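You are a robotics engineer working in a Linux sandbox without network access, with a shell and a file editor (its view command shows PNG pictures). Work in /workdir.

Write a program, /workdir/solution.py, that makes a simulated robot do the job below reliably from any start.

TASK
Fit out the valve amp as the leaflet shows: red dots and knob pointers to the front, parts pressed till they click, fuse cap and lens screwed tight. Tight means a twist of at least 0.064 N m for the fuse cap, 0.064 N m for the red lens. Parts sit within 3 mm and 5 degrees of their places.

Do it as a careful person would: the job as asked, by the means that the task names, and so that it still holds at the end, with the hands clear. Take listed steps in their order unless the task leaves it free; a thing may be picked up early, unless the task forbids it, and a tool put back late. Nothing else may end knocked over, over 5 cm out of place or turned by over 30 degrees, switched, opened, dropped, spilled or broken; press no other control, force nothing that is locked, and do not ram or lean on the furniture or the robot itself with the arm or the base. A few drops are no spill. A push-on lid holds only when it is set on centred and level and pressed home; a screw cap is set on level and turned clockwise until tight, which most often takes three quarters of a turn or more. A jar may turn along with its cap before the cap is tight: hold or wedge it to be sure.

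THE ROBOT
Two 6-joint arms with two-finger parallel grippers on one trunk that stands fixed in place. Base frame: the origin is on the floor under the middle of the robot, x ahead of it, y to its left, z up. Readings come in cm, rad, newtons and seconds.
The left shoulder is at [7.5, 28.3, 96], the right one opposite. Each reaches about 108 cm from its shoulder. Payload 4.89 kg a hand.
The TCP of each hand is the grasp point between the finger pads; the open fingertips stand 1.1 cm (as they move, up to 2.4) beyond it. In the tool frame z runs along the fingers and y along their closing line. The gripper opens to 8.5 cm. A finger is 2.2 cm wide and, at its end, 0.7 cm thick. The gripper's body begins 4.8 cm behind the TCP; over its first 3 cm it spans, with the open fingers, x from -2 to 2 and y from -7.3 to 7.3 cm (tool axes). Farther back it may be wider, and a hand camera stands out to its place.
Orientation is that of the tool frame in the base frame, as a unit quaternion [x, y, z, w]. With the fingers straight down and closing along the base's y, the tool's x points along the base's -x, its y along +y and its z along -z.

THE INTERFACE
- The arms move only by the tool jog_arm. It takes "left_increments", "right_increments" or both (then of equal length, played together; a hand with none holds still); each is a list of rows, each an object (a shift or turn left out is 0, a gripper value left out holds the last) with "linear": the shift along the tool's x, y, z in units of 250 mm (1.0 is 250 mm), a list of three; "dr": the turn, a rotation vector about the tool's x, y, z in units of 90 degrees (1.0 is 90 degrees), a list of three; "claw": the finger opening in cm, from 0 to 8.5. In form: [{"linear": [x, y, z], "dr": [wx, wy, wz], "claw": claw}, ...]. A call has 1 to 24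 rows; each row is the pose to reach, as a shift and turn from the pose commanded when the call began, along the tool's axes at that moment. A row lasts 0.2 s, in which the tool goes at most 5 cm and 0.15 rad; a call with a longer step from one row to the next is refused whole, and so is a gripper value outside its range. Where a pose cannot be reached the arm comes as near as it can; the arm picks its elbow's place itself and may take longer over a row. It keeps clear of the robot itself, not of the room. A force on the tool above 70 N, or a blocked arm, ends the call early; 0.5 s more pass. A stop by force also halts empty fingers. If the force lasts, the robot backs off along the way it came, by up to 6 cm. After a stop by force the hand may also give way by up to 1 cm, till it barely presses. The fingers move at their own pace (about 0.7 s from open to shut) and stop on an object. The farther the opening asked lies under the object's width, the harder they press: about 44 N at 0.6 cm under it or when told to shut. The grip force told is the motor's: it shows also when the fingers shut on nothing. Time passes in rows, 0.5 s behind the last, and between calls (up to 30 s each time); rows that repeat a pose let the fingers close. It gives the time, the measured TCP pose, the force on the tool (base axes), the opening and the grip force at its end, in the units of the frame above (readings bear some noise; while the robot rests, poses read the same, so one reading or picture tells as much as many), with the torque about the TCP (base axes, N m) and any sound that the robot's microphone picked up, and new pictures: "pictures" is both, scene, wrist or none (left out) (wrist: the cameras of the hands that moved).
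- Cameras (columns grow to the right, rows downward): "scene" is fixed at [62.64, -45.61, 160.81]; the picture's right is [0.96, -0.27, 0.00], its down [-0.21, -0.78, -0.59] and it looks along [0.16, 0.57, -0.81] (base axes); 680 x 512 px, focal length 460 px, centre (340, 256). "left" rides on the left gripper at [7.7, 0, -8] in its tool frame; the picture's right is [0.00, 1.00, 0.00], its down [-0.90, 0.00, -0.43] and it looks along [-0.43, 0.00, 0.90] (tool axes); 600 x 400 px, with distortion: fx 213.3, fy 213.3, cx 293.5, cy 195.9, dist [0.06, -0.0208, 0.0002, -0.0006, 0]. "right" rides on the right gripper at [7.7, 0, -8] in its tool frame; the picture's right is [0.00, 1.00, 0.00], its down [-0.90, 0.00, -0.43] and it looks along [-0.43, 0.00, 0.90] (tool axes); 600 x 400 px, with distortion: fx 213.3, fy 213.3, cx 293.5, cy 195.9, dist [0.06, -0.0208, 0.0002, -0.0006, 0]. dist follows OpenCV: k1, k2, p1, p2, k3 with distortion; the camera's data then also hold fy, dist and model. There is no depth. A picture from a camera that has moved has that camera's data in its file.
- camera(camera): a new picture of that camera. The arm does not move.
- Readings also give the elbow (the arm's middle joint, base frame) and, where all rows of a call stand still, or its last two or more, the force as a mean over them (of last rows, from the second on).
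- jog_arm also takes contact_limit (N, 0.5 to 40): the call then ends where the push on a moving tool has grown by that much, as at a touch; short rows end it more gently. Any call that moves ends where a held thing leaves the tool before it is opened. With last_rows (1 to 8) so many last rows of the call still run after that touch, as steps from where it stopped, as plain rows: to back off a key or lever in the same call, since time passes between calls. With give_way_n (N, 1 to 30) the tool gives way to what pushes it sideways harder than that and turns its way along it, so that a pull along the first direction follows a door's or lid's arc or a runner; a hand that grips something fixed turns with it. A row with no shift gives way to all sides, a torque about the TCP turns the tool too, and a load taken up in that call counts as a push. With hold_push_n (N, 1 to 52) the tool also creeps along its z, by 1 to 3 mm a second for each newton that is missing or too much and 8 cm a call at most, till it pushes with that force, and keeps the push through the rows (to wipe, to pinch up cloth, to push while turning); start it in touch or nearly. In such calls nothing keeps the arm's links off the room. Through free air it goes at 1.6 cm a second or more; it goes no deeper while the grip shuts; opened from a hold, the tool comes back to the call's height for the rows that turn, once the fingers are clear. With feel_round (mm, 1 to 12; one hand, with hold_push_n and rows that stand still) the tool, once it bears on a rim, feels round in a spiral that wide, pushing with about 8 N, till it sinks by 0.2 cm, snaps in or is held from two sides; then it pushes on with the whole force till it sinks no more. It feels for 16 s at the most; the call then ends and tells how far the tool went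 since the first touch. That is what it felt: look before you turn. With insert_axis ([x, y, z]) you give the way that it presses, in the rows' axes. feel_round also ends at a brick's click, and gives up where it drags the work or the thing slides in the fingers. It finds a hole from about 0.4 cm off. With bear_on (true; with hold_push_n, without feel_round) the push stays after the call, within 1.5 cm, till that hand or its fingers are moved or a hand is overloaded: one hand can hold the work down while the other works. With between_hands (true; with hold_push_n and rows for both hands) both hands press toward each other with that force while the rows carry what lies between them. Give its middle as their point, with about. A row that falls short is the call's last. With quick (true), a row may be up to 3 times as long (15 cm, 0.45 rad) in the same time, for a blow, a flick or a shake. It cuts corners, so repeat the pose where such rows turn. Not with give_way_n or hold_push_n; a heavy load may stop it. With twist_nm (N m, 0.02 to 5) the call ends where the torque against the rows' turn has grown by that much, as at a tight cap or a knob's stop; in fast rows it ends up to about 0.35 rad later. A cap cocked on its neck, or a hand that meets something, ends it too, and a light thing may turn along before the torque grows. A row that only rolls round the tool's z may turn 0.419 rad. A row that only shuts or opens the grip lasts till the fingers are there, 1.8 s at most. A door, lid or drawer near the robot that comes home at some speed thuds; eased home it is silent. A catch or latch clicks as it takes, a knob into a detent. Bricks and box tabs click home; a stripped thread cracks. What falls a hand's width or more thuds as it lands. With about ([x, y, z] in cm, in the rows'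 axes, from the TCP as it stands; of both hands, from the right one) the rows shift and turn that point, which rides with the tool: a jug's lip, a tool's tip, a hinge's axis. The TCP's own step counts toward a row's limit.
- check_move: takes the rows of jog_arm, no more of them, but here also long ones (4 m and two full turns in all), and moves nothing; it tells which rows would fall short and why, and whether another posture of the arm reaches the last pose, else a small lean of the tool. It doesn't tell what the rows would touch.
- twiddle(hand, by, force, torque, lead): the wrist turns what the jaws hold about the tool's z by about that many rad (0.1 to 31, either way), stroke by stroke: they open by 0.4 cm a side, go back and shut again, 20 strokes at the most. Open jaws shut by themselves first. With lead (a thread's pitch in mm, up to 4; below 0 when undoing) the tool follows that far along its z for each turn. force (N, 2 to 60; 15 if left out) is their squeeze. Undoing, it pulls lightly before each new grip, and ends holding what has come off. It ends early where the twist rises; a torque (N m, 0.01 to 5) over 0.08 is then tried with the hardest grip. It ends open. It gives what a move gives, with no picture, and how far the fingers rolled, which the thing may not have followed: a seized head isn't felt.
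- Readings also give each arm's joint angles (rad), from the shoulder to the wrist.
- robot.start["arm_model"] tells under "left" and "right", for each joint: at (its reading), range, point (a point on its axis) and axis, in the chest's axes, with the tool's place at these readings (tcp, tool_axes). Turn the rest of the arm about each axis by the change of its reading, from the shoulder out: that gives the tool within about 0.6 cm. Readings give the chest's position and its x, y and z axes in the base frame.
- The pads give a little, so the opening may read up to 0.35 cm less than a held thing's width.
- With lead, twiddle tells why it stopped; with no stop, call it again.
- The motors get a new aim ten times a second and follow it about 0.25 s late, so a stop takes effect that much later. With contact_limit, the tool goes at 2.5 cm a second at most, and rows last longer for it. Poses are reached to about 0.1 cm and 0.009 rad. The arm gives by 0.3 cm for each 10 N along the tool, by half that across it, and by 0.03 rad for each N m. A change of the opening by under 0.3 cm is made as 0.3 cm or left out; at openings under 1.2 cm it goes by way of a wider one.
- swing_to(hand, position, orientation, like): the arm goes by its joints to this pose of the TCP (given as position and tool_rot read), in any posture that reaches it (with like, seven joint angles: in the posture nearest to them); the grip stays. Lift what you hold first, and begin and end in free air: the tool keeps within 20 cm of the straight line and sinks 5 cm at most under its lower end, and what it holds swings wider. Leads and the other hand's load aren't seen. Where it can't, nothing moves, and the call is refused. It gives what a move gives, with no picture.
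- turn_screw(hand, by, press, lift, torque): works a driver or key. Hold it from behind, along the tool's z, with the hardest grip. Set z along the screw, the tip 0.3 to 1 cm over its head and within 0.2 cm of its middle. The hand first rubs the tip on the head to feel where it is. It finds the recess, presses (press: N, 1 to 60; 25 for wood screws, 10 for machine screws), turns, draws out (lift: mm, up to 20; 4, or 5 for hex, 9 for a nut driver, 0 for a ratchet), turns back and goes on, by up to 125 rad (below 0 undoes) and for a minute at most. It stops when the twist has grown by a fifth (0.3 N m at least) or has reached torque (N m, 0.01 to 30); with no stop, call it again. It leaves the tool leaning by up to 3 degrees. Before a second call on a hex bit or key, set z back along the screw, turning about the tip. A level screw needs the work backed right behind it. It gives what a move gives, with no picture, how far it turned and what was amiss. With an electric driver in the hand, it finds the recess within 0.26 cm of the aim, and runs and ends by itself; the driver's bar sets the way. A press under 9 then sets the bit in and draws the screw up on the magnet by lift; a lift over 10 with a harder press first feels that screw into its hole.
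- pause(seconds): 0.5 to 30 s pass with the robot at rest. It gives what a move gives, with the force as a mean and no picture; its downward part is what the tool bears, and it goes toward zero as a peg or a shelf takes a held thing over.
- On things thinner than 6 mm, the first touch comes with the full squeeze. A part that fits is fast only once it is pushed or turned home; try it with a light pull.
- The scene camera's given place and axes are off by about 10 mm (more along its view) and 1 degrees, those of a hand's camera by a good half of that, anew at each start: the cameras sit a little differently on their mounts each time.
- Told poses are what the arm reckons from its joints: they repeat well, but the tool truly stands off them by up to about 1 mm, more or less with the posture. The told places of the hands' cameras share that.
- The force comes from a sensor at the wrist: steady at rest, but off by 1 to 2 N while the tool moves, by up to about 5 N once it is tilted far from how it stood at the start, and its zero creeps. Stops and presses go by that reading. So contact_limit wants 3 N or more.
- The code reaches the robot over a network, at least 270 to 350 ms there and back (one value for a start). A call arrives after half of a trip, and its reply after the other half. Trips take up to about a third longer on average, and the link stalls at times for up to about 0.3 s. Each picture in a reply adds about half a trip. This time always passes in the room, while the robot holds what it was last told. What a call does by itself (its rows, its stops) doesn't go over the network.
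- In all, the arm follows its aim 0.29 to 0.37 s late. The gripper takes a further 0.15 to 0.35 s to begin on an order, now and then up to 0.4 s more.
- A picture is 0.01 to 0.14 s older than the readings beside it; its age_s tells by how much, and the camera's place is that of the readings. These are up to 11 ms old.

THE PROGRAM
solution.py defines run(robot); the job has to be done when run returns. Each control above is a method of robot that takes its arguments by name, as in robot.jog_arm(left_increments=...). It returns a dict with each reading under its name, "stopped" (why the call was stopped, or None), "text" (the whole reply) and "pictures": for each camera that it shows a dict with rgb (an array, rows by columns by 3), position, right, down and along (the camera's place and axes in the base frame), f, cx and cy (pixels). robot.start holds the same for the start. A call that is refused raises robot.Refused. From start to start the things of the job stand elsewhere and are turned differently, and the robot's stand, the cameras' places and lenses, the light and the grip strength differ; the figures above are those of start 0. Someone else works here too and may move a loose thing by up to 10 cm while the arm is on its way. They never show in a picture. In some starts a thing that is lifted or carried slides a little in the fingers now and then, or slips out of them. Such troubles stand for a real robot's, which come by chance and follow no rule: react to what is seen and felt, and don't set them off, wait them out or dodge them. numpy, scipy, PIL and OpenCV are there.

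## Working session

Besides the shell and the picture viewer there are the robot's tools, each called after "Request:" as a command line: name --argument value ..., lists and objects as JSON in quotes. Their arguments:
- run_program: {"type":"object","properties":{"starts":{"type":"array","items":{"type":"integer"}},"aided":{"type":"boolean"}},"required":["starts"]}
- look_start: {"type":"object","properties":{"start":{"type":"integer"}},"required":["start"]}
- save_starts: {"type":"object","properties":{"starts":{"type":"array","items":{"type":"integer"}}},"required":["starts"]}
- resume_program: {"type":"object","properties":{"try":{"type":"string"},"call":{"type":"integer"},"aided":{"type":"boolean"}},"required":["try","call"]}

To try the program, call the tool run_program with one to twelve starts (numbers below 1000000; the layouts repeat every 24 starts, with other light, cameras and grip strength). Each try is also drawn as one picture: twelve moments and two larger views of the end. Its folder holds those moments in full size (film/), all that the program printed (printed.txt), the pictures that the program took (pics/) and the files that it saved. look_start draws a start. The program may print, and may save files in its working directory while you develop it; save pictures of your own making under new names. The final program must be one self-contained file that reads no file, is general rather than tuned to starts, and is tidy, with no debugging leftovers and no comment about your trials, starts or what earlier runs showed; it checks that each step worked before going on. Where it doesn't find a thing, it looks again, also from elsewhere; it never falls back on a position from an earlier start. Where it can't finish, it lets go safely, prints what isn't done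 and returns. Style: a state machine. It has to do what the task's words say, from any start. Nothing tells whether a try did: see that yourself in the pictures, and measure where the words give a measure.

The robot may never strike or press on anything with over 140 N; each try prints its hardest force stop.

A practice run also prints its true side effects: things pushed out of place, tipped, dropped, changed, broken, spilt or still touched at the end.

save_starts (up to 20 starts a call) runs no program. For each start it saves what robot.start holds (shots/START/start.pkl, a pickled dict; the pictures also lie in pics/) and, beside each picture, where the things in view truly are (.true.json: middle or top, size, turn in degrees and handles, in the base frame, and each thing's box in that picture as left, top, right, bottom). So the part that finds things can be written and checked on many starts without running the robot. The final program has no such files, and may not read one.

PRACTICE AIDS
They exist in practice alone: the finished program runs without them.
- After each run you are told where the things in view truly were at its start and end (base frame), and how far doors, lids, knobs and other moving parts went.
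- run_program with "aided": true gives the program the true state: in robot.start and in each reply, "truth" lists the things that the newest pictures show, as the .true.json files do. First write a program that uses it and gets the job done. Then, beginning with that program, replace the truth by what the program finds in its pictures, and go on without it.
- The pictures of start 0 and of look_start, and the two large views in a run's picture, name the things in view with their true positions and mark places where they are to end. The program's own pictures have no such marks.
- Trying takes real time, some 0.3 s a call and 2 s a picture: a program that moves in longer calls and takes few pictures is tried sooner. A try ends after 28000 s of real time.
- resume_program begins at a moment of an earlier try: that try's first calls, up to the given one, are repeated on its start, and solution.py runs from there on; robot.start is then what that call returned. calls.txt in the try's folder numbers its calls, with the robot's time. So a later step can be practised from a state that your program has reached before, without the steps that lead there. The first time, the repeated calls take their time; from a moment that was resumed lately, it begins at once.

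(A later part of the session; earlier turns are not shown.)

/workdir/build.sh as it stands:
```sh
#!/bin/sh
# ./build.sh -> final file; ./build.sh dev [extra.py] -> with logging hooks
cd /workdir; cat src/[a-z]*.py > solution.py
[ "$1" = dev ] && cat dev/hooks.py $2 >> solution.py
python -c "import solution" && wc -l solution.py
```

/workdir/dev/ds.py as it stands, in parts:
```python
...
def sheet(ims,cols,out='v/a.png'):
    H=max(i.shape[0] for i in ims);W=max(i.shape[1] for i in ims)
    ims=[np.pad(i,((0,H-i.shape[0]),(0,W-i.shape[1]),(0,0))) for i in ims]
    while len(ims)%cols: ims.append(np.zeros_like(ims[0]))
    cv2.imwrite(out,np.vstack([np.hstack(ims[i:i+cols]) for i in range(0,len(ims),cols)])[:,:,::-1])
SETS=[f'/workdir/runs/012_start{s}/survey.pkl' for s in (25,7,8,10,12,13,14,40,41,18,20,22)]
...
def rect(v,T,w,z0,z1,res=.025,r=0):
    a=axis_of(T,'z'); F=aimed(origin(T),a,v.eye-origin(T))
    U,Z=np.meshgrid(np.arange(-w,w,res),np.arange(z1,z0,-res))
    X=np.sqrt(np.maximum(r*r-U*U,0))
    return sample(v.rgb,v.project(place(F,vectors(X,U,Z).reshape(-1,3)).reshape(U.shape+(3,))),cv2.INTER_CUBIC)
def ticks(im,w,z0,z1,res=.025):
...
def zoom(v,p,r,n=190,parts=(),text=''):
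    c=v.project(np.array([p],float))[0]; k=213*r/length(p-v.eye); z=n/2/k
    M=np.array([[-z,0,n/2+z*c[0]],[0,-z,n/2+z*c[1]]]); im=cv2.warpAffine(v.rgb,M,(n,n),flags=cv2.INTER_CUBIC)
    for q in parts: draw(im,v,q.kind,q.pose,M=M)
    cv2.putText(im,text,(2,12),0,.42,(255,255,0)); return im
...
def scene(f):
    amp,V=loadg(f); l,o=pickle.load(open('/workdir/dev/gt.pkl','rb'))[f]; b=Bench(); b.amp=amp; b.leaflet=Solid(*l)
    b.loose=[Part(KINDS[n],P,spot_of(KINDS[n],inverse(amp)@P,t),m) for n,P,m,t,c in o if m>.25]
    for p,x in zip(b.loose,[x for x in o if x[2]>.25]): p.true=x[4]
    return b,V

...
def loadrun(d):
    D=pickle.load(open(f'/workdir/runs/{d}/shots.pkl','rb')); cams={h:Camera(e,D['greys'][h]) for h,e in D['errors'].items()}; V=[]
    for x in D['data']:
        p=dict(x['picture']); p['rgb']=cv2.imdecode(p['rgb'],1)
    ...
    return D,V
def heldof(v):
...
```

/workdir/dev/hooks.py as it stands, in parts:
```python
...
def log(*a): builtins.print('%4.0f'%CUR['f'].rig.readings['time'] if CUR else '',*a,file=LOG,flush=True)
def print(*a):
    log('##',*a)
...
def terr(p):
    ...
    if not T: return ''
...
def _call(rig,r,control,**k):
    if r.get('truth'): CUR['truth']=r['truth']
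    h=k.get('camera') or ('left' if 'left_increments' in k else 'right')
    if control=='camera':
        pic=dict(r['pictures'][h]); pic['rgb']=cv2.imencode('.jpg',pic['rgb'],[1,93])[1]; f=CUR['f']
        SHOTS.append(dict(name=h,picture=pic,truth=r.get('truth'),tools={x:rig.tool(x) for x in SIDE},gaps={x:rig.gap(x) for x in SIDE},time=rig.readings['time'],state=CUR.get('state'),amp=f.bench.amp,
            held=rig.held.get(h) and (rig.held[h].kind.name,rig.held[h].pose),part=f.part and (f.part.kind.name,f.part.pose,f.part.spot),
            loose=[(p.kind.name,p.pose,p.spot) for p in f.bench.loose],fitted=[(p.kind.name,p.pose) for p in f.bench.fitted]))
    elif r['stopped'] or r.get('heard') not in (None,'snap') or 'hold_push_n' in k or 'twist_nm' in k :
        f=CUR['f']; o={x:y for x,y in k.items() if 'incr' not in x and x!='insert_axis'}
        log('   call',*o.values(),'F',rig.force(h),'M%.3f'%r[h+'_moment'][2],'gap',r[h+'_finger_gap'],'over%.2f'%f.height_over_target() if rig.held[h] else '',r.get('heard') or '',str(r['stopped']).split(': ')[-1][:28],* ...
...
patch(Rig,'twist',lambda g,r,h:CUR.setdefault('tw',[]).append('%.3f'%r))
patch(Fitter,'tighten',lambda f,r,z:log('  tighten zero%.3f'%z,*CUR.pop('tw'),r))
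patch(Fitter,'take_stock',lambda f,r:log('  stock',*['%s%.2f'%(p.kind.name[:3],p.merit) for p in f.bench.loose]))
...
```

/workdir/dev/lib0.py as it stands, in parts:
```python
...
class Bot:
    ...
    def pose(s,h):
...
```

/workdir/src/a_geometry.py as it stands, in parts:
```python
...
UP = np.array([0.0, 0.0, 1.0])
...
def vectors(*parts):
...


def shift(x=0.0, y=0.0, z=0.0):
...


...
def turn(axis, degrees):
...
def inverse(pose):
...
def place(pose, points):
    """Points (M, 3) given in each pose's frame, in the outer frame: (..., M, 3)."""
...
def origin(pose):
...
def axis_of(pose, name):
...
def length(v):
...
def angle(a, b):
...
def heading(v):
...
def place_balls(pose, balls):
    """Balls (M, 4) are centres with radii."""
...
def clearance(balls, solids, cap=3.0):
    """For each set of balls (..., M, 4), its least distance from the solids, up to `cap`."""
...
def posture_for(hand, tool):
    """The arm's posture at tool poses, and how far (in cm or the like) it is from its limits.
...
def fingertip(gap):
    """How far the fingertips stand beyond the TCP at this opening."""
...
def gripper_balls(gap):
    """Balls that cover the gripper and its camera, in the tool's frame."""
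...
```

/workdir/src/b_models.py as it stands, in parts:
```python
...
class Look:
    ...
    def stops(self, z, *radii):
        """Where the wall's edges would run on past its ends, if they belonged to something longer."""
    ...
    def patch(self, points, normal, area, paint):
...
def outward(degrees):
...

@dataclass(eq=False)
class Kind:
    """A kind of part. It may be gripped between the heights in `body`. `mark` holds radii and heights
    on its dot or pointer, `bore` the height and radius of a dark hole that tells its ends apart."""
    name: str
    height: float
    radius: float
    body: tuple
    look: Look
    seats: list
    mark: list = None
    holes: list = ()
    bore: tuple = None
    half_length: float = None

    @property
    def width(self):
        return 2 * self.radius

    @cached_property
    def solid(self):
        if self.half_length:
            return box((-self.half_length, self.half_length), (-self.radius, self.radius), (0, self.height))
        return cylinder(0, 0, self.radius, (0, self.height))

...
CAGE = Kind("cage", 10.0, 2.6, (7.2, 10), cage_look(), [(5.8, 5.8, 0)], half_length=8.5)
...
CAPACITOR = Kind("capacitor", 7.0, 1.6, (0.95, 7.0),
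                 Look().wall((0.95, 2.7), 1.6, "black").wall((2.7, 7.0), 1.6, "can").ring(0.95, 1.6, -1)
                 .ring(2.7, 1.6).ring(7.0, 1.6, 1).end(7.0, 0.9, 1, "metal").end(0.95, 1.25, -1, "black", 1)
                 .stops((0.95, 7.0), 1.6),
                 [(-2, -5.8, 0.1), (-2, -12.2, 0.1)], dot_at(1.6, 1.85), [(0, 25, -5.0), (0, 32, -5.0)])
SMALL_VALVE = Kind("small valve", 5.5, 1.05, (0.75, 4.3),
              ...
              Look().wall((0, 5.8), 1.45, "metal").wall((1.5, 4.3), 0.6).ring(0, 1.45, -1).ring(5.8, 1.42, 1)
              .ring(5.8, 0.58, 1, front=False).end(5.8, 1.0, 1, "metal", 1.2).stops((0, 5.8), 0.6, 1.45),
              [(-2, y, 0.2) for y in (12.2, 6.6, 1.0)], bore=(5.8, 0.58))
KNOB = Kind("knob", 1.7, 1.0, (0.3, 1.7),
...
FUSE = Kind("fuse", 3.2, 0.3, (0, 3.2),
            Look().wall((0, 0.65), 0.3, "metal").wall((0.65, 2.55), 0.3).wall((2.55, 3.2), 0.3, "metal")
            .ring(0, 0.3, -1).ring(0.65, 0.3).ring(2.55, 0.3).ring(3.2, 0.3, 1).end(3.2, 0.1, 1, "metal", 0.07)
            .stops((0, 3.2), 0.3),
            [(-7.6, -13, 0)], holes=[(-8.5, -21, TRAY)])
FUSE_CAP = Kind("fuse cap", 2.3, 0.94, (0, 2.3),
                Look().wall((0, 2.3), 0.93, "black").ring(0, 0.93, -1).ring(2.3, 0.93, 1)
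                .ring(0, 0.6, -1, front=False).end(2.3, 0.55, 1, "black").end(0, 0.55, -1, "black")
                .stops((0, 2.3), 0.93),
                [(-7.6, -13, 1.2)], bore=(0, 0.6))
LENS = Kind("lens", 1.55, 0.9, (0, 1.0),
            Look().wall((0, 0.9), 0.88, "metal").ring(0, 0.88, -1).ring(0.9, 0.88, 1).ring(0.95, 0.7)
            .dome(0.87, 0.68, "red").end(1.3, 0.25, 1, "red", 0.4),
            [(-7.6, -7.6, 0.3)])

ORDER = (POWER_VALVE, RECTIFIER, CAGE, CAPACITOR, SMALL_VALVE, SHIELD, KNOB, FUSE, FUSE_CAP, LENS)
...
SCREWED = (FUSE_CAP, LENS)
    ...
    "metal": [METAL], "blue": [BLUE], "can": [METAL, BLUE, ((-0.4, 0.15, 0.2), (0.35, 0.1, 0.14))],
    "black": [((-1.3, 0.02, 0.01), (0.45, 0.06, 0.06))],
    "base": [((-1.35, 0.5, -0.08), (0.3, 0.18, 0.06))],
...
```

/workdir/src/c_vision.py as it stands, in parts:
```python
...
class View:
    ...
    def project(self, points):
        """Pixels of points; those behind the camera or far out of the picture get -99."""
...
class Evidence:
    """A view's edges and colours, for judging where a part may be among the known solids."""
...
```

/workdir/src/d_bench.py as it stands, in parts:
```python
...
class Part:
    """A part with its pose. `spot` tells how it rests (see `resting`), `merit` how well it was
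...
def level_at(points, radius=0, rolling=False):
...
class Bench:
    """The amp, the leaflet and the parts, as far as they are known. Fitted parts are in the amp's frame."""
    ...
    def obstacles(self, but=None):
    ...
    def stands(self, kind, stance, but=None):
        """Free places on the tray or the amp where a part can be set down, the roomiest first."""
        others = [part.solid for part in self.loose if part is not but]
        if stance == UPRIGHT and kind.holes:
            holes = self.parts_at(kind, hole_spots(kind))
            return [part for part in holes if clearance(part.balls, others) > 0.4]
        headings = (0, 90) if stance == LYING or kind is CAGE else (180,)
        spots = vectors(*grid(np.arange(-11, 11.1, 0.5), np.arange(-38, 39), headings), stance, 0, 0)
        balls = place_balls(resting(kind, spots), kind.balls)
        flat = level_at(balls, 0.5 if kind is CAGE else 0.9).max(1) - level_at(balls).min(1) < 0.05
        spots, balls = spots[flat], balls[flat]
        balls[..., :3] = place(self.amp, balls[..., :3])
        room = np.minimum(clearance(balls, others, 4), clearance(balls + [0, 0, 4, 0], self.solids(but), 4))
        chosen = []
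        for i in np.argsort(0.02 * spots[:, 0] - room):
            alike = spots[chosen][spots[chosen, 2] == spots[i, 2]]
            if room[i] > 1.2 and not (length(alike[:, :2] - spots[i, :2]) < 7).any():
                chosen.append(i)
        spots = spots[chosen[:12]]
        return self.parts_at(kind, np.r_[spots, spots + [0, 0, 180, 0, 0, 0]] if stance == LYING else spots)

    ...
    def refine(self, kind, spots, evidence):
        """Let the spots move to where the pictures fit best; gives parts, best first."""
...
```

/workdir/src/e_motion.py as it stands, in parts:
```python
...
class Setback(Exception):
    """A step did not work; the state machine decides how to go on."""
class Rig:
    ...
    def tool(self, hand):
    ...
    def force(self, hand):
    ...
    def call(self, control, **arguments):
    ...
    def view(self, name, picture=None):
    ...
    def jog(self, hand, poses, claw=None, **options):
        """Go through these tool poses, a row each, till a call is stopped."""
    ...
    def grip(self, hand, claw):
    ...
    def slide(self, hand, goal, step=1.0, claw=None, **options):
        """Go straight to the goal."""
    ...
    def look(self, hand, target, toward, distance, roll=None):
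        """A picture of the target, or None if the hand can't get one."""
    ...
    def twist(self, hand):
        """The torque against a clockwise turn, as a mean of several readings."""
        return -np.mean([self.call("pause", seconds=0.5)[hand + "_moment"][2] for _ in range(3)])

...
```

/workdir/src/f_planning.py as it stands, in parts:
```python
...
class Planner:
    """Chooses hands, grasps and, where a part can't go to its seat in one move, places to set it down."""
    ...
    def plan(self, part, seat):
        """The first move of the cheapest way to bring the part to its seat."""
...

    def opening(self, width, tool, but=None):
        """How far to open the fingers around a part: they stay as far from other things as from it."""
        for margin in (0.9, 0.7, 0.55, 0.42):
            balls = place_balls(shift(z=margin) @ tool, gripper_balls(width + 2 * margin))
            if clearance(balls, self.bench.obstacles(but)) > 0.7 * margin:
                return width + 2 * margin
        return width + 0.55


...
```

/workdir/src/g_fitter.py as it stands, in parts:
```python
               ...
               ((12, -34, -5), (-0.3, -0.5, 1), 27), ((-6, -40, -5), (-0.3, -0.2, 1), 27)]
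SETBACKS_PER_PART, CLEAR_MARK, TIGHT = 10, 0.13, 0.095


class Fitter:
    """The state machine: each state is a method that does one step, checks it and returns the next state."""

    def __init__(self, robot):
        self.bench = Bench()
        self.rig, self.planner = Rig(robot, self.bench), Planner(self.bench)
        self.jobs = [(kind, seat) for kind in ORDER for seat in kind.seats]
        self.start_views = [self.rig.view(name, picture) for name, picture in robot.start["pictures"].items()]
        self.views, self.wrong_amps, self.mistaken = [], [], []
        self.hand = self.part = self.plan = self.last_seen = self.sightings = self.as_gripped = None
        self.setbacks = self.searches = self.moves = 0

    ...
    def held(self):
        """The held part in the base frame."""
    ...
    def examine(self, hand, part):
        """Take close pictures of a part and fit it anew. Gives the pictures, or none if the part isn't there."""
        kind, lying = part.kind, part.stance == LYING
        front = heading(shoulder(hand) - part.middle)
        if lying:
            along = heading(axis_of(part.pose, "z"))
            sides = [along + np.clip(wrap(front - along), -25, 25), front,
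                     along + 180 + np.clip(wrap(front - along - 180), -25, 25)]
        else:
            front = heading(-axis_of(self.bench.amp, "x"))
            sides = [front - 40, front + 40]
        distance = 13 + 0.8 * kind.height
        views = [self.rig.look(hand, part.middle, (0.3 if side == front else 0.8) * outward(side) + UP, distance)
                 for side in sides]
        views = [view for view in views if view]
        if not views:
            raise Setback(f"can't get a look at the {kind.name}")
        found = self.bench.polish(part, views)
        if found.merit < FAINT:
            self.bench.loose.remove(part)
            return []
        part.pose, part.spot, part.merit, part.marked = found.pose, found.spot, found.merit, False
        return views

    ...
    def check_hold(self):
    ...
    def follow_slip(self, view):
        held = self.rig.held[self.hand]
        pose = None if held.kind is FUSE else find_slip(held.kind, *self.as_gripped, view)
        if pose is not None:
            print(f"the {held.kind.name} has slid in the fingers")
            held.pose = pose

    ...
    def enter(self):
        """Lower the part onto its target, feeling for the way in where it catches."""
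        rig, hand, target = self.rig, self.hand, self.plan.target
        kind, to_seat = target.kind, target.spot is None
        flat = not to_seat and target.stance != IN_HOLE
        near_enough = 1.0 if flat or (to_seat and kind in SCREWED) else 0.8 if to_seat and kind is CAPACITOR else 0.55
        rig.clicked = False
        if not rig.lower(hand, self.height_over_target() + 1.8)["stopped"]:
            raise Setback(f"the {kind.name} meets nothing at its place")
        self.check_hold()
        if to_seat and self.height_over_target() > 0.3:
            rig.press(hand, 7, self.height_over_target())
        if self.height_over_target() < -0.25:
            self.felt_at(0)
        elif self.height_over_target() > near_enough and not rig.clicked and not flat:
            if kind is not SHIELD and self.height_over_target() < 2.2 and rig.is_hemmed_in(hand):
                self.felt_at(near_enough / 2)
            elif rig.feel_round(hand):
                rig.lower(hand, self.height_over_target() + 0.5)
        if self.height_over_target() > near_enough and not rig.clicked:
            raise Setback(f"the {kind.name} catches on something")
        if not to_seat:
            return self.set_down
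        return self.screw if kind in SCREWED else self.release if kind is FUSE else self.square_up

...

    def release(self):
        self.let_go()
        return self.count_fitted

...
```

```bash
cd /workdir && python - <<'E'
def sub(f,a,b):
    s=open(f).read(); assert s.count(a)==1,(f,a,s.count(a)); open(f,'w').write(s.replace(a,b))
sub('src/b_models.py',""".stops((0, 5.8), 0.6, 1.45),""",""".stops((0, 5.8), 0.6, 1.45)
              .patch(vectors(1.45, 0, np.linspace(1, 4.8, 5)), [1, 0, 0], 3, "shine"),""")
sub('src/b_models.py','''    "black": [''','''    "shine": [((0.45, 0.02, 0.04), (0.2, 0.04, 0.05))],
    "black": [''')
sub('src/g_fitter.py',"None if held.kind is FUSE else","None if held.kind in (FUSE, FUSE_CAP) else")
E
cat > dev/x_tw.py <<'E'
def setup(f): f.jobs=f.jobs[-3:]
def screw(self):
    rig,h=self.rig,self.hand; T0=rig.tool(h)
    for by in (0.5,1,2,3,6,12,12):
        t=rig.readings['time']
        r=rig.robot.twiddle(hand=h,by=by,force=20,torque=0.1,lead=1.0); rig.readings.update(r)
        d=inverse(T0)@rig.tool(h)
        log('TW',by,'dt%.1f'%(r['time']-t),'roll%.1f'%heading(axis_of(d,'x')),origin(d),'gap',r[h+'_finger_gap'],rig.force(h),r[h+'_moment'],r.get('heard'),r['stopped'],[l for l in r['text'].split('\n') if not l.startswith(('left','right','chest','time'))])
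        rig.view(h); log([(t['name'],t['centre'],t['yaw']) for t in CUR['truth'] if t['name'] in('fuse cap','red lens')])
        if r['stopped']: break
    return self.release
Fitter.screw=screw
E
./build.sh dev dev/x_tw.py
```

```text
2122 solution.py
```

Request:
run_program --starts '[0]' --aided true

```text
start 0: the program ran to its end; ended at 454 s after 181 calls; force stops 0; side effects: none; picture: runs/019_start0/film.png
truly, at the start (base frame, cm): mains fuse middle [73.0, -12.5, 76.1], turned -90.0 degrees; black power valve middle [88.5, 43.5, 79.2], turned -65.0 degrees; black power valve middle [88.5, 37.0, 79.2], turned -120.0 degrees; brown rectifier valve middle [88.5, 30.5, 79.2], turned -75.0 degrees; can capacitor middle [80.3, 53.3, 75.6], turned 176.0 degrees; can capacitor middle [74.7, 53.2, 75.6], turned 179.0 degrees; small valve middle [73.5, 43.0, 77.5], turned -70.0 degrees; valve shield middle [70.9, -16.1, 77.4], turned 87.0 degrees; small valve middle [73.5, 37.0, 77.5], turned -115.0 degrees; valve shield middle [98.8, -16.1, 75.4], turned 30.0 degrees; small valve middle [73.5, 31.0, 77.5], turned -60.0 degrees; valve shield middle [87.9, -10.7, 75.9], turned 165.0 degrees; cream knob middle [84.3, -11.5, 75.3], turned -60.0 degrees; cream knob middle [84.3, -16.9, 75.3], turned -130.0 degrees; cream knob middle [84.3, -22.3, 75.3], turned -105.0 degrees; cream knob middle [78.8, -11.5, 75.3], turned -40.0 degrees
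truly, at the end (base frame, cm): black power valve middle [88.5, 43.5, 79.2], turned -65.0 degrees; black power valve middle [88.5, 37.0, 79.2], turned -120.0 degrees; brown rectifier valve middle [88.5, 30.5, 79.2], turned -75.0 degrees; can capacitor middle [80.3, 53.3, 75.6], turned 176.0 degrees; can capacitor middle [74.7, 53.2, 75.6], turned 179.0 degrees; small valve middle [73.5, 43.0, 77.5], turned -70.0 degrees; valve shield middle [70.9, -16.1, 77.4], turned 87.0 degrees; small valve middle [73.5, 37.0, 77.5], turned -115.0 degrees; valve shield middle [98.8, -16.1, 75.4], turned 30.0 degrees; small valve middle [73.5, 31.0, 77.5], turned -60.0 degrees; valve shield middle [87.9, -10.7, 75.9], turned 165.0 degrees; cream knob middle [84.3, -11.5, 75.3], turned -60.0 degrees; cream knob middle [84.3, -16.9, 75.3], turned -130.0 degrees; cream knob middle [84.3, -22.3, 75.3], turned -105.0 degrees; cream knob middle [78.8, -11.5, 75.3], turned -40.0 degrees; fuse cap middle [73.9, -4.5, 82.2], turned 145.0 degrees
END notes 0 fitted 3 t 453.9 cpu34
```

```bash
cd /workdir && cut -c1-520 runs/019_start0/log.txt | sed -n 8,60p
```

```text
 195   plan 3.1 right tilt0 lean0 tip2.0 w 0.6 -> None
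 215   held ERR[0.03 0.14 0.09] tilt1
 222    call 4.5 F [ 0.3 -0.3  1.4] M0.020 gap 0.64 over0.10  the force on the tool change
 226 ## fuse fitted
 236   exam r 2 fuse cap [ -3.  -25.4   0.    0.   -0.1   0. ] m0.49 
 236   plan 2.3 right tilt0 lean0 tip0.6 w 1.88 -> None
 264   held 
 270    call 4.5 F [ 0.2 -0.2  1. ] M-0.020 gap 1.88 over0.36  the force on the tool change
 276    press 4@0.35 6@0.35 0@0.36 
 282 TW 0.5 dt5.8 roll28.8 [-0.01  0.03  0.01] gap 2.84 [ 0.4 -0.3  0.3] [0.02, 0.06, -0.01] None None ['fingers rolled: 0.506', 'strokes: 1']
 282 [('fuse cap', [73.9, -4.5, 82.5], 107.0)]
 290 TW 1 dt7.6 roll86.0 [-0.07  0.1   0.  ] gap 2.84 [ 0.7 -0.7  0.6] [0.09, 0.11, 0.0] None None ['fingers rolled: 0.995', 'strokes: 1']
 290 [('fuse cap', [73.9, -4.5, 82.4], 50.0)]
 298 TW 2 dt8.9 roll-159.4 [-0.06  0.06  0.03] gap 2.84 [ 0.1 -0.2  0.1] [0.02, 0.03, -0.01] None None ['fingers rolled: 2.007', 'strokes: 2']
 298 [('fuse cap', [73.9, -4.5, 82.4], -65.0)]
 322 TW 3 dt23.9 roll-167.3 [-0.09  0.03  0.04] gap 2.84 [ 0.9 -0.1 -0.2] [0.02, 0.14, -0.01] None None ['fingers rolled: 3.002', 'strokes: 3']
 322 [('fuse cap', [73.9, -4.5, 82.4], 125.0)]
 351 TW 6 dt28.3 roll176.6 [-0.04  0.01  0.14] gap 2.84 [ 0.7 -0.1  0.1] [0.02, 0.11, -0.01] None None ['fingers rolled: 6.004', 'strokes: 3']
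 351 [('fuse cap', [73.9, -4.5, 82.3], 144.0)]
 387 TW 12 dt36.3 roll126.9 [-0.06  0.    0.25] gap 2.76 [ 1.  -0.2 -0.3] [0.02, 0.13, -0.01] None the twist at the wrist rose to the torque asked for ['fingers rolled: 6.039', 'strokes: 4', 'stopped: the twist at the wrist rose to the torque asked for']
 387 [('fuse cap', [73.9, -4.5, 82.2], 145.0)]
 391 ## fuse cap fitted
 396   exam r 1 lens [ -3.5 -30.4   0.    0.    0.1   0. ] m0.38 
 396   plan 3.6 right tilt0 lean0 tip0.1 w 1.8 -> None
 425   held 
 432    call 4.5 F [ 0.7  0.  -0.2] M0.000 gap 1.76 over0.64  the force on the tool change
 436    press 6@0.63 -0@0.64 
 441 TW 0.5 dt5.7 roll28.3 [ 0.06  0.03 -0.02] gap 2.76 [ 0.6 -0.4 -0.7] [0.04, 0.11, -0.01] None None ['fingers rolled: 0.506', 'strokes: 1']
 441 [('fuse cap', [73.9, -4.5, 82.2], 145.0)]
 444 TW 1 dt3.1 roll28.3 [ 0.06  0.03 -0.02] gap 0.0 [ 1.  -0.2 -0.5] [0.02, 0.15, -0.01] None the jaws are shut, and hold nothing ['fingers rolled: 0.0', 'strokes: 0', 'stopped: the jaws are shut, and hold nothing']
 444 [('fuse cap', [73.9, -4.5, 82.2], 145.0)]
 449 ## lens fitted
```

```bash
cd /workdir && cat > /tmp/r5.py <<'E'
exec(open('dev/ds.py').read())
D,V=loadrun('019_start0')
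W=[v for v in V if v.d['time']>385]; print([(v.d['state'],v.d['time']) for v in W])
c=place(D['amp'],[(-7.6,-7.6,1)])[0]; c0=place(D['amp'],[(-3.5,-30.4,-4.5)])[0]
ims=[zoom(v,c if v.d['time']>420 else c0,3.5,330,text='%s %.0f'%(v.d['state'],v.d['time'])) for v in W[1:]]
sheet(ims,3)
E
python /tmp/r5.py; ls runs/019_start0/film
```

```text
[('enter', 386.9), ('inspect', 396.1), ('pick', 405.4), ('lift', 413.5), ('line_up', 425.1), ('enter', 441.4), ('enter', 444.5)]
00_0s.png
01_20s.png
02_43s.png
03_60s.png
04_82s.png
05_129s.png
06_151s.png
07_194s.png
08_230s.png
09_274s.png
10_387s.png
11_454s.png
```

View /workdir/v/a.png

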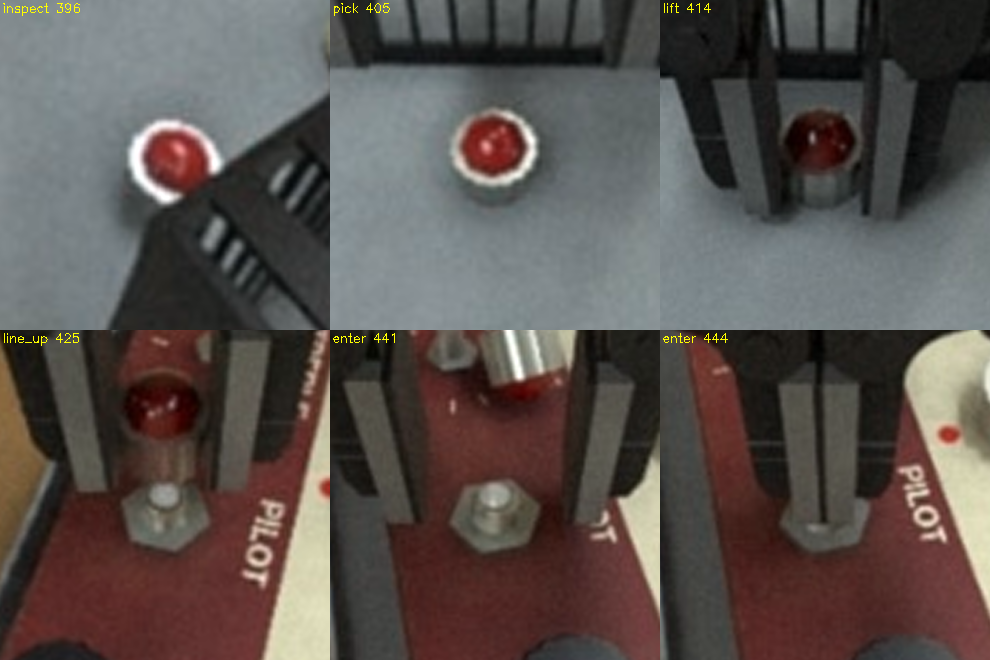

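```bash
cd /workdir && cat > /tmp/r5.py <<'E'
exec(open('dev/ds.py').read())
D,V=loadrun('019_start0')
W=[v for v in V if v.d['time']>385]
amp=D['amp']; ims=[]
v=W[2]; p=Part(LENS,v.d['part'][1],v.d['part'][2]); ims.append(zoom(v,p.middle,2,300,[p],'pick'))
b=Bench(); b.amp=amp; q=b.refine(LENS,np.array([p.spot]*3),[Evidence(v,[])])[0]; print(p.spot.round(2),q.spot.round(2),q.merit)
for v in W[3:5]: ims.append(zoom(v,heldof(v).middle,2,300,[heldof(v)],v.d['state']))
c=place(amp,[(-7.6,-7.6,0)])[0]
S=[v for v in V if (v.project(c[None])>20).all() and (v.project(c[None])<v.size-20).all() and length(v.eye-c)<24 and v.d['name']!='scene']
S=sorted(S,key=lambda v:-angle(v.eye-c,UP)/length(v.eye-c))[:5]
for v in S: ims.append(ticks(rect(v,amp@shift(-7.6,-7.6,0),1.5,-1,2,.01),1.5,-1,2,.01)); print(angle(v.eye-c,UP).round(),length(v.eye-c).round())
v=W[5]; ims.append(ticks(rect(v,amp@shift(-7.6,-7.6,0),1.5,-1,2,.01),1.5,-1,2,.01));print(angle(v.eye-c,UP).round(),length(v.eye-c).round())
sheet(ims,3)
E
python /tmp/r5.py
```

```text
[ -3.46 -30.44   0.     0.     0.1    0.  ] [ -3.47 -30.6    0.     0.     0.04   0.  ] 0.4492932118189292
54.0 14.0
69.0 23.0
54.0 20.0
47.0 18.0
35.0 14.0
35.0 14.0
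```

View /workdir/v/a.png

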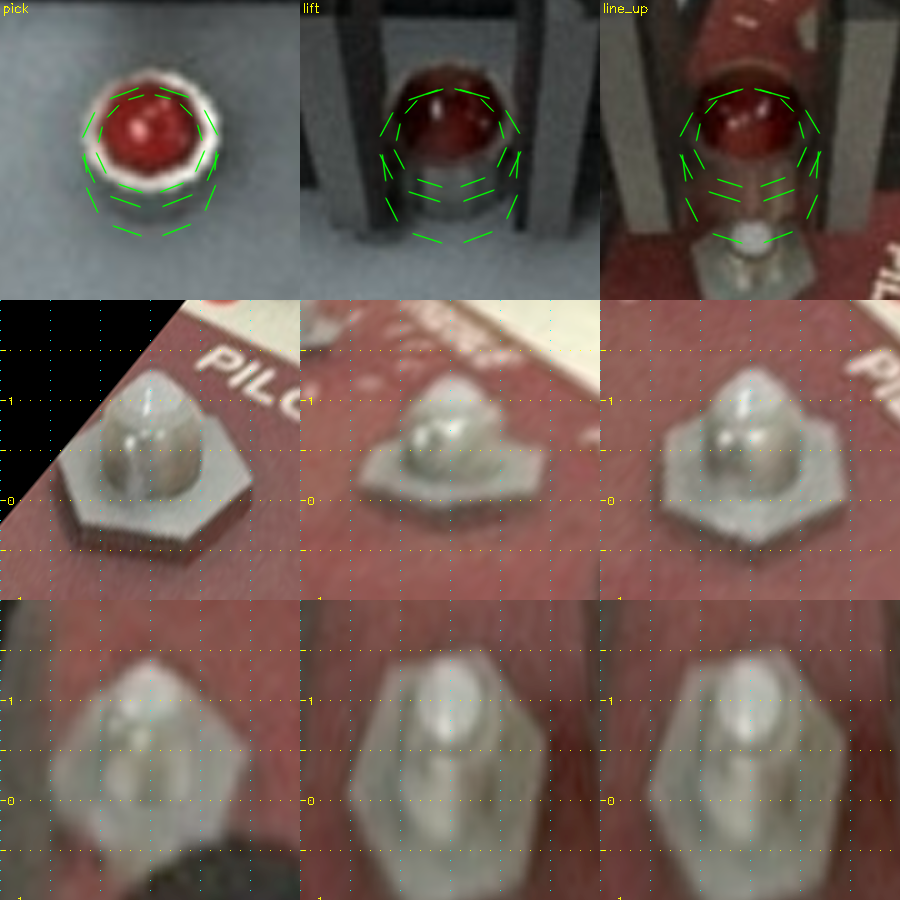

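```bash
cd /workdir && python - <<'E'
def sub(f,a,b):
    s=open(f).read(); assert s.count(a)==1,(f,a,s.count(a)); open(f,'w').write(s.replace(a,b))
f='src/g_fitter.py'
s=open(f).read()
i=s.index('    def screw(self):'); j=s.index('    def release(self):')
s=s[:i]+'''    def start_thread(self):
        """Find out how far the hand can roll about the part, among its neighbours."""
        centre = self.rig.tool(self.hand)
        self.strokes = Strokes(centre, *self.planner.free_rolls(self.hand, centre, self.plan.width + 0.9))
        if self.strokes.last - self.strokes.first < 15:
            raise Setback(f"no room to turn the {self.held.kind.name}")
        return self.screw

    def screw(self):
        """Turn the part clockwise by a stroke, and take a new grip."""
        rig, hand, strokes = self.rig, self.hand, self.strokes
        start = strokes.roll(rig.tool(hand))
        stopped = rig.slide(hand, strokes.at(strokes.last), twist_nm=0.06)["stopped"]
        strokes.follow(start, rig.tool(hand), rig.force(hand))
        self.regrip(strokes.first)
        if strokes.turned > 6 * 360:
            raise Setback(f"the {self.held.kind.name} does not get tight")
        return self.tighten if stopped else self.screw

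    def regrip(self, roll):
        rig, hand = self.rig, self.hand
        rig.grip(hand, self.plan.width + 0.9)
        rig.slide(hand, self.strokes.at(roll))
        rig.grip(hand, self.plan.width - 0.8)
        self.check_hold()

    def tighten(self):
        """Turn on, little by little, till the part bears the twist that makes it tight."""
        rig, hand, strokes = self.rig, self.hand, self.strokes
        rig.grip(hand, self.plan.width + 0.9)
        zero, twists = np.mean([rig.twist(hand) for _ in range(4)]), [0, 0]
        rig.grip(hand, self.plan.width - 0.8)
        while len(twists) < 12 and np.mean(twists[-3:]) < 2 * TIGHT:
            rig.jog(hand, rig.tool(hand) @ turn("z", [0.5, 1, 1.5]))
            twists.append(rig.twist(hand) - zero)
        if np.mean(twists[-4:]) < 1.2 * TIGHT:
            strokes.turned += 15
            return self.screw
        return self.release if strokes.turned > 240 else self.unscrew

    def unscrew(self):
        """The part got tight too early, so it sits cocked: turn it back off its thread."""
        strokes = self.strokes
        for _ in range(int((strokes.turned + 120) / (strokes.last - strokes.first)) + 1):
            self.regrip(strokes.last)
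            self.rig.slide(self.hand, strokes.at(strokes.first))
        raise Setback(f"the {self.held.kind.name} sat cocked on its thread")

'''+s[j:]
s=s.replace("return self.screw if kind in SCREWED else","return self.start_thread if kind in SCREWED else")
s=s.replace("near_enough = 1.0 if flat or (to_seat and kind in SCREWED) else 0.8 if to_seat and kind is CAPACITOR else 0.55",
            "near_enough = kind.lead_in if to_seat else 1.0 if flat else 0.55")
s=s.replace("CLEAR_MARK, TIGHT = 10, 0.13, 0.095","CLEAR_MARK, TIGHT = 10, 0.13, 0.064")
s=s.replace("self.sightings = self.as_gripped = None","self.sightings = self.as_gripped = self.strokes = None")
s=s.replace('''class Fitter:''','''@dataclass
class Strokes:
    """The hand's strokes at a screwed part: from the roll `first` to `last` about the tool's pose `centre`."""
    centre: np.ndarray
    first: float
    last: float
    turned: float = 0.0

    def at(self, roll):
        return self.centre @ turn("z", roll)

    def roll(self, tool):
        return heading(axis_of(inverse(self.centre) @ tool, "x"))

    def follow(self, start, tool, force):
        """Count a stroke, and move the centre towards the thread's axis by how the stroke pulled the tool aside."""
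        stroke = self.roll(tool) - start
        self.turned += stroke
        if stroke > 30:
            pull = (origin(tool) - origin(self.centre) + 0.01 * force) * [1, 1, 0]
            self.centre = shift(*0.25 * (pull - np.cross(UP, pull) / np.tan(np.radians(stroke / 2)))) @ self.centre


class Fitter:''')
s=s.replace('''            sides = [front - 40, front + 40]
        distance = 13 + 0.8 * kind.height
        views = [self.rig.look(hand, part.middle, (0.3 if side == front else 0.8) * outward(side) + UP, distance)
                 for side in sides]
        views = [view for view in views if view]
''','''            sides = [front - 40, front + 40]
        views = []
        for side in sides + [front, front - 90, front + 90]:
            if len(views) < len(sides):
                way = (0.3 if side == front else 0.8) * outward(side) + UP
                views += filter(None, [self.rig.look(hand, part.middle, way, 13 + 0.8 * kind.height)])
''')
open(f,'w').write(s)
sub('src/f_planning.py','''    def opening(self,''','''    def free_rolls(self, hand, tool, gap):
        """How far, back and forth, the tool can roll where it is."""
        rolls = np.arange(-102, 103, 3)
        tools = tool @ turn("z", rolls)
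        room = clearance(place_balls(shift(z=0.2) @ tools, gripper_balls(gap)), self.bench.obstacles())
        blocked = rolls[(posture_for(hand, tools)[1] < 0.7) | (room < 0.35)]
        first, last = blocked[blocked < 0].max(initial=-99) + 3, blocked[blocked > 0].min(initial=99) - 3
        spare = max(last - first - 100, 0) / (last - first + 1e-9)
        return first * (1 - spare), last * (1 - spare)

    def opening(self,''')
sub('src/e_motion.py','''        """The torque against a clockwise turn, as a mean of several readings."""
        return -np.mean([self.call("pause", seconds=0.5)[hand + "_moment"][2] for _ in range(3)])''',
'''        """The torque against a clockwise turn, as a mean of the last reading and a new one."""
        last = self.readings[hand + "_moment"][2]
        return (last + self.call("pause", seconds=0.5)[hand + "_moment"][2]) / 2''')
sub('src/b_models.py','''    half_length: float = None
''','''    half_length: float = None
    lead_in: float = 0.55
''')
sub('src/b_models.py','''on its dot or pointer, `bore` the height and radius of a dark hole that tells its ends apart."""''',
'''on its dot or pointer, `bore` the height and radius of a dark hole that tells its ends apart. It has
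    found the way into its seat once it is less than `lead_in` over it."""''')
sub('src/b_models.py',"[(0, 25, -5.0), (0, 32, -5.0)])","[(0, 25, -5.0), (0, 32, -5.0)],\n                 lead_in=0.8)")
sub('src/b_models.py',"[(-7.6, -13, 1.2)], bore=(0, 0.6))","[(-7.6, -13, 1.35)], bore=(0, 0.6), lead_in=0.4)")
sub('src/b_models.py',"[(-7.6, -7.6, 0.3)])","[(-7.6, -7.6, 0.3)], lead_in=0.47)")
sub('dev/hooks.py',"patch(Fitter,'tighten',lambda f,r,z:log('  tighten zero%.3f'%z,*CUR.pop('tw'),r))",
"""patch(Fitter,'tighten',lambda f,r:log('  tighten',*CUR.pop('tw'),r.__name__,'turned%.0f'%f.strokes.turned,terr(f.held)))
patch(Fitter,'start_thread',lambda f,r:log('  rolls',f.strokes.first,f.strokes.last))
patch(Strokes,'follow',lambda s,r,a,T,F:log('   stroke %.0f'%s.turned,F,(origin(T)-origin(s.centre)).round(2)))""")
sub('dev/hooks.py'," or 'twist_nm' in k :",":")
E
cat > /tmp/r6.py <<'E'
exec(open('dev/ds.py').read())
b,V=scene(SETS[4]); b.surveyed=True; pl=Planner(b)
for kind in ORDER[:-2]:
    for s in kind.seats: b.fitted.append(Part(kind,inverse(b.amp)@b.seat(kind,s).pose))
b.loose=[p for p in b.loose if p.kind in SCREWED]
for p in list(b.loose):
    seat=b.seat(p.kind,p.kind.seats[0]); P=pl.plan(p,seat); b.loose.remove(p)
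    T=shift(z=.3)@P.target.pose@P.grasp
    print(p.kind.name,P.cost,P.hand,'tip',place(P.grasp,[(0,0,fingertip(P.width))])[0,2],heading(axis_of(T,'y')),pl.free_rolls(P.hand,T,P.width+.9))
    b.fitted.append(Part(p.kind,inverse(b.amp)@seat.pose))
E
python /tmp/r6.py
```

```text
fuse cap 2.239919796734106 right tip 0.6499999999999999 89.89259660497841 (np.float64(-56.756756756813), np.float64(43.243243243286095))
lens 3.5987829487040233 right tip 0.1499999999999999 119.89259660497841 (np.float64(-6.0), np.float64(69.0))
```

```bash
cd /workdir && python - <<'E'
def sub(f,a,b):
    s=open(f).read(); assert s.count(a)==1,(f,a,s.count(a)); open(f,'w').write(s.replace(a,b))
sub('src/d_bench.py','''        flat = level_at(balls, 0.5 if kind is CAGE else 0.9).max(1) - level_at(balls).min(1) < 0.05
''','''        flat = level_at(balls, 0.5 if kind is CAGE else 0.9).max(1) < np.minimum(level_at(balls).min(1), 0) + 0.05
''')
E
./build.sh dev
```

```text
2162 solution.py
```

Request:
run_program --starts '[0,12,22,5]' --aided true

```text
start 0: the program ran to its end; ended at 2529 s after 1251 calls; force stops 0; side effects: none; picture: runs/020_start0/film.png
truly, at the start (base frame, cm): mains fuse middle [73.0, -12.5, 76.1], turned -90.0 degrees; black power valve middle [88.5, 43.5, 79.2], turned -65.0 degrees; black power valve middle [88.5, 37.0, 79.2], turned -120.0 degrees; brown rectifier valve middle [88.5, 30.5, 79.2], turned -75.0 degrees; can capacitor middle [80.3, 53.3, 75.6], turned 176.0 degrees; can capacitor middle [74.7, 53.2, 75.6], turned 179.0 degrees; small valve middle [73.5, 43.0, 77.5], turned -70.0 degrees; valve shield middle [70.9, -16.1, 77.4], turned 87.0 degrees; small valve middle [73.5, 37.0, 77.5], turned -115.0 degrees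; valve shield middle [98.8, -16.1, 75.4], turned 30.0 degrees; small valve middle [73.5, 31.0, 77.5], turned -60.0 degrees; valve shield middle [87.9, -10.7, 75.9], turned 165.0 degrees; cream knob middle [84.3, -11.5, 75.3], turned -60.0 degrees; cream knob middle [84.3, -16.9, 75.3], turned -130.0 degrees; cream knob middle [84.3, -22.3, 75.3], turned -105.0 degrees; cream knob middle [78.8, -11.5, 75.3], turned -40.0 degrees
truly, at the end (base frame, cm): black power valve middle [87.3, 20.1, 84.3], turned -90.0 degrees; black power valve middle [87.3, 14.3, 84.3], turned -89.0 degrees; brown rectifier valve middle [87.3, 8.5, 84.3], turned -90.0 degrees; can capacitor middle [79.5, 2.7, 83.3], turned -90.0 degrees; can capacitor middle [79.5, -3.7, 83.3], turned -90.0 degrees; small valve middle [79.5, 15.1, 82.6], turned -93.0 degrees; valve shield middle [79.5, 20.7, 82.8], turned 144.0 degrees; small valve middle [79.5, 9.5, 82.6], turned -90.0 degrees; valve shield middle [79.5, 15.1, 82.8], turned 178.0 degrees; valve shield middle [79.5, 9.5, 82.8], turned 15.0 degrees; cream knob middle [73.9, 6.0, 80.8], turned -88.0 degrees; cream knob middle [73.9, 16.0, 80.8], turned -89.0 degrees; cream knob middle [73.9, 21.0, 80.8], turned -89.0 degrees; cream knob middle [73.9, 11.0, 80.8], turned -88.0 degrees; fuse cap middle [73.9, -4.5, 82.2], turned -10.0 degrees; red lens middle [73.9, 0.9, 80.8], turned 64.0 degrees
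1000 pick: missed the shield
1021 the shield is no longer where it was
1090 pick: touched something at the shield
1223 press_on_top: the shield does not click home
1226 the shield is no longer where it was
END notes 5 fitted 19 t 2528.9 cpu217

start 12: the program did not end by itself; ended at 344 s after 175 calls; force stops 0; side effects: va guard is still touched; picture: runs/020_start12/film.png
truly, at the start (base frame, cm): mains fuse middle [68.0, -12.5, 76.1], turned -90.0 degrees; black power valve middle [83.5, 43.5, 79.2], turned -65.0 degrees; black power valve middle [83.5, 37.0, 79.2], turned -120.0 degrees; brown rectifier valve middle [83.5, 30.5, 79.2], turned -75.0 degrees; can capacitor middle [73.1, 51.7, 75.6], turned -174.0 degrees; can capacitor middle [76.5, 33.5, 78.2], turned -55.0 degrees; small valve middle [68.5, 43.0, 77.5], turned -70.0 degrees; valve shield middle [69.1, -17.4, 75.9], turned 62.0 degrees; small valve middle [68.5, 37.0, 77.5], turned -115.0 degrees; valve shield middle [85.3, -13.2, 75.9], turned -153.0 degrees; small valve middle [68.5, 31.0, 77.5], turned -60.0 degrees; valve shield middle [94.1, -19.6, 75.4], turned 22.0 degrees; cream knob middle [79.3, -11.5, 75.3], turned -60.0 degrees; cream knob middle [79.3, -16.9, 75.3], turned -130.0 degrees; cream knob middle [79.3, -22.3, 75.3], turned -105.0 degrees; cream knob middle [73.8, -11.5, 75.3], turned -40.0 degrees
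truly, at the end (base frame, cm): mains fuse middle [68.0, -12.5, 76.1], turned -90.0 degrees; black power valve middle [82.3, 20.1, 84.3], turned -90.0 degrees; black power valve middle [82.3, 14.3, 84.3], turned -91.0 degrees; brown rectifier valve middle [82.3, 8.5, 84.3], turned -91.0 degrees; can capacitor middle [73.1, 51.7, 75.6], turned -174.0 degrees; can capacitor middle [76.5, 33.5, 78.2], turned -55.0 degrees; small valve middle [68.5, 43.0, 77.5], turned -70.0 degrees; valve shield middle [69.4, -17.5, 75.9], turned -21.0 degrees; small valve middle [68.5, 37.0, 77.5], turned -115.0 degrees; valve shield middle [85.0, -13.0, 75.9], turned 155.0 degrees; small valve middle [68.5, 31.0, 77.5], turned -60.0 degrees; valve shield middle [94.1, -19.6, 75.4], turned 22.0 degrees; cream knob middle [79.3, -11.5, 75.3], turned -60.0 degrees; cream knob middle [79.3, -16.9, 75.3], turned -130.0 degrees; cream knob middle [79.3, -22.3, 75.3], turned -105.0 degrees; cream knob middle [73.8, -11.5, 75.3], turned -40.0 degrees

start 22: the program ran to its end; ended at 1661 s after 742 calls; force stops 0; side effects: none; picture: runs/020_start22/film.png
truly, at the start (base frame, cm): mains fuse middle [68.0, -12.5, 76.1], turned -90.0 degrees; black power valve middle [83.5, 43.5, 79.2], turned -65.0 degrees; black power valve middle [83.5, 37.0, 79.2], turned -120.0 degrees; brown rectifier valve middle [83.5, 30.5, 79.2], turned -75.0 degrees; can capacitor middle [69.7, 39.6, 77.0], turned 85.0 degrees; can capacitor middle [70.5, 52.7, 75.6], turned 176.0 degrees; small valve middle [68.5, 43.0, 77.5], turned -70.0 degrees; valve shield middle [68.0, -17.8, 75.9], turned -20.0 degrees; small valve middle [68.5, 37.0, 77.5], turned -115.0 degrees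; valve shield middle [92.7, -17.3, 75.4], turned 172.0 degrees; small valve middle [68.5, 31.0, 77.5], turned -60.0 degrees; valve shield middle [84.6, -17.5, 75.9], turned -134.0 degrees; cream knob middle [81.0, -12.5, 75.3], turned -67.0 degrees; cream knob middle [79.3, -16.9, 75.3], turned -130.0 degrees; cream knob middle [79.3, -22.3, 75.3], turned -105.0 degrees; cream knob middle [73.8, -11.5, 75.3], turned -40.0 degrees
truly, at the end (base frame, cm): mains fuse middle [68.0, -12.5, 76.1], turned -90.0 degrees; black power valve middle [82.3, 20.1, 84.3], turned -91.0 degrees; black power valve middle [82.3, 14.3, 84.3], turned -91.0 degrees; brown rectifier valve middle [82.3, 8.5, 84.3], turned -91.0 degrees; can capacitor middle [74.5, 2.7, 83.3], turned -90.0 degrees; can capacitor middle [74.5, -3.7, 83.3], turned -91.0 degrees; small valve middle [74.5, 15.1, 82.6], turned -91.0 degrees; valve shield middle [76.0, -27.5, 77.4], turned 105.0 degrees; small valve middle [74.5, 20.7, 82.6], turned -92.0 degrees; valve shield middle [74.5, 15.1, 82.8], turned 180.0 degrees; small valve middle [74.5, 9.5, 82.6], turned -91.0 degrees; valve shield middle [74.5, 20.7, 82.8], turned 123.0 degrees; cream knob middle [81.0, -12.5, 75.3], turned -67.0 degrees; cream knob middle [79.3, -16.9, 75.3], turned -130.0 degrees; cream knob middle [79.3, -22.3, 75.3], turned -105.0 degrees; cream knob middle [73.8, -11.5, 75.3], turned -40.0 degrees
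952 enter: the shield catches on something
987 the shield is no longer where it was
1129 pick: the shield does not show at its place
1247 pick: the shield does not show at its place
1304 pick: missed the shield
1336 pick: the shield does not show at its place
END notes 14 fitted 11 t 1661.1 cpu287

start 5: the program ran to its end; ended at 2912 s after 1315 calls; force stops 0; side effects: none; picture: runs/020_start5/film.png
truly, at the start (base frame, cm): mains fuse middle [68.0, -2.5, 76.1], turned -90.0 degrees; black power valve middle [83.5, 53.5, 79.2], turned -65.0 degrees; black power valve middle [83.5, 47.0, 79.2], turned -120.0 degrees; brown rectifier valve middle [83.5, 40.5, 79.2], turned -75.0 degrees; can capacitor middle [70.3, 62.1, 75.6], turned -8.0 degrees; can capacitor middle [81.8, 63.8, 75.6], turned 167.0 degrees; small valve middle [68.5, 53.0, 77.5], turned -70.0 degrees; valve shield middle [85.3, -1.5, 77.4], turned -90.0 degrees; small valve middle [68.5, 47.0, 77.5], turned -115.0 degrees; valve shield middle [67.3, -11.4, 75.9], turned -156.0 degrees; small valve middle [68.5, 41.0, 77.5], turned -60.0 degrees; valve shield middle [68.9, -6.0, 75.9], turned 4.0 degrees; cream knob middle [79.3, -1.5, 75.3], turned -60.0 degrees; cream knob middle [79.3, -6.9, 75.3], turned -130.0 degrees; cream knob middle [79.3, -12.3, 75.3], turned -105.0 degrees; cream knob middle [73.8, -1.5, 75.3], turned -40.0 degrees
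truly, at the end (base frame, cm): mains fuse middle [68.0, -2.5, 76.1], turned -90.0 degrees; black power valve middle [82.3, 24.3, 84.3], turned -89.0 degrees; black power valve middle [82.3, 30.1, 84.3], turned -89.0 degrees; brown rectifier valve middle [82.3, 18.5, 84.3], turned -87.0 degrees; can capacitor middle [74.5, 12.7, 83.3], turned -90.0 degrees; can capacitor middle [74.5, 6.3, 83.3], turned -90.0 degrees; valve shield middle [85.3, -1.5, 77.4], turned -90.0 degrees; small valve middle [74.5, 19.5, 82.6], turned -89.0 degrees; valve shield middle [74.5, 30.7, 82.8], turned -151.0 degrees; valve shield middle [74.5, 25.1, 82.8], turned 133.0 degrees; cream knob middle [79.3, -1.5, 75.3], turned -60.0 degrees; cream knob middle [79.3, -6.9, 75.3], turned -130.0 degrees; cream knob middle [79.3, -12.3, 75.3], turned -105.0 degrees; cream knob middle [73.8, -1.5, 75.3], turned -40.0 degrees; fuse cap middle [73.5, -6.9, 75.6], turned -90.0 degrees; red lens middle [73.0, -12.1, 75.3], turned -90.0 degrees
1026 the capacitor is no longer where it was
1714 pick: touched something at the shield
1769 pick: touched something at the shield
2166 the shield is no longer where it was
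2400 pick: missed the shield
2447 pick: missed the shield
END notes 15 fitted 11 t 2911.9 cpu397
```

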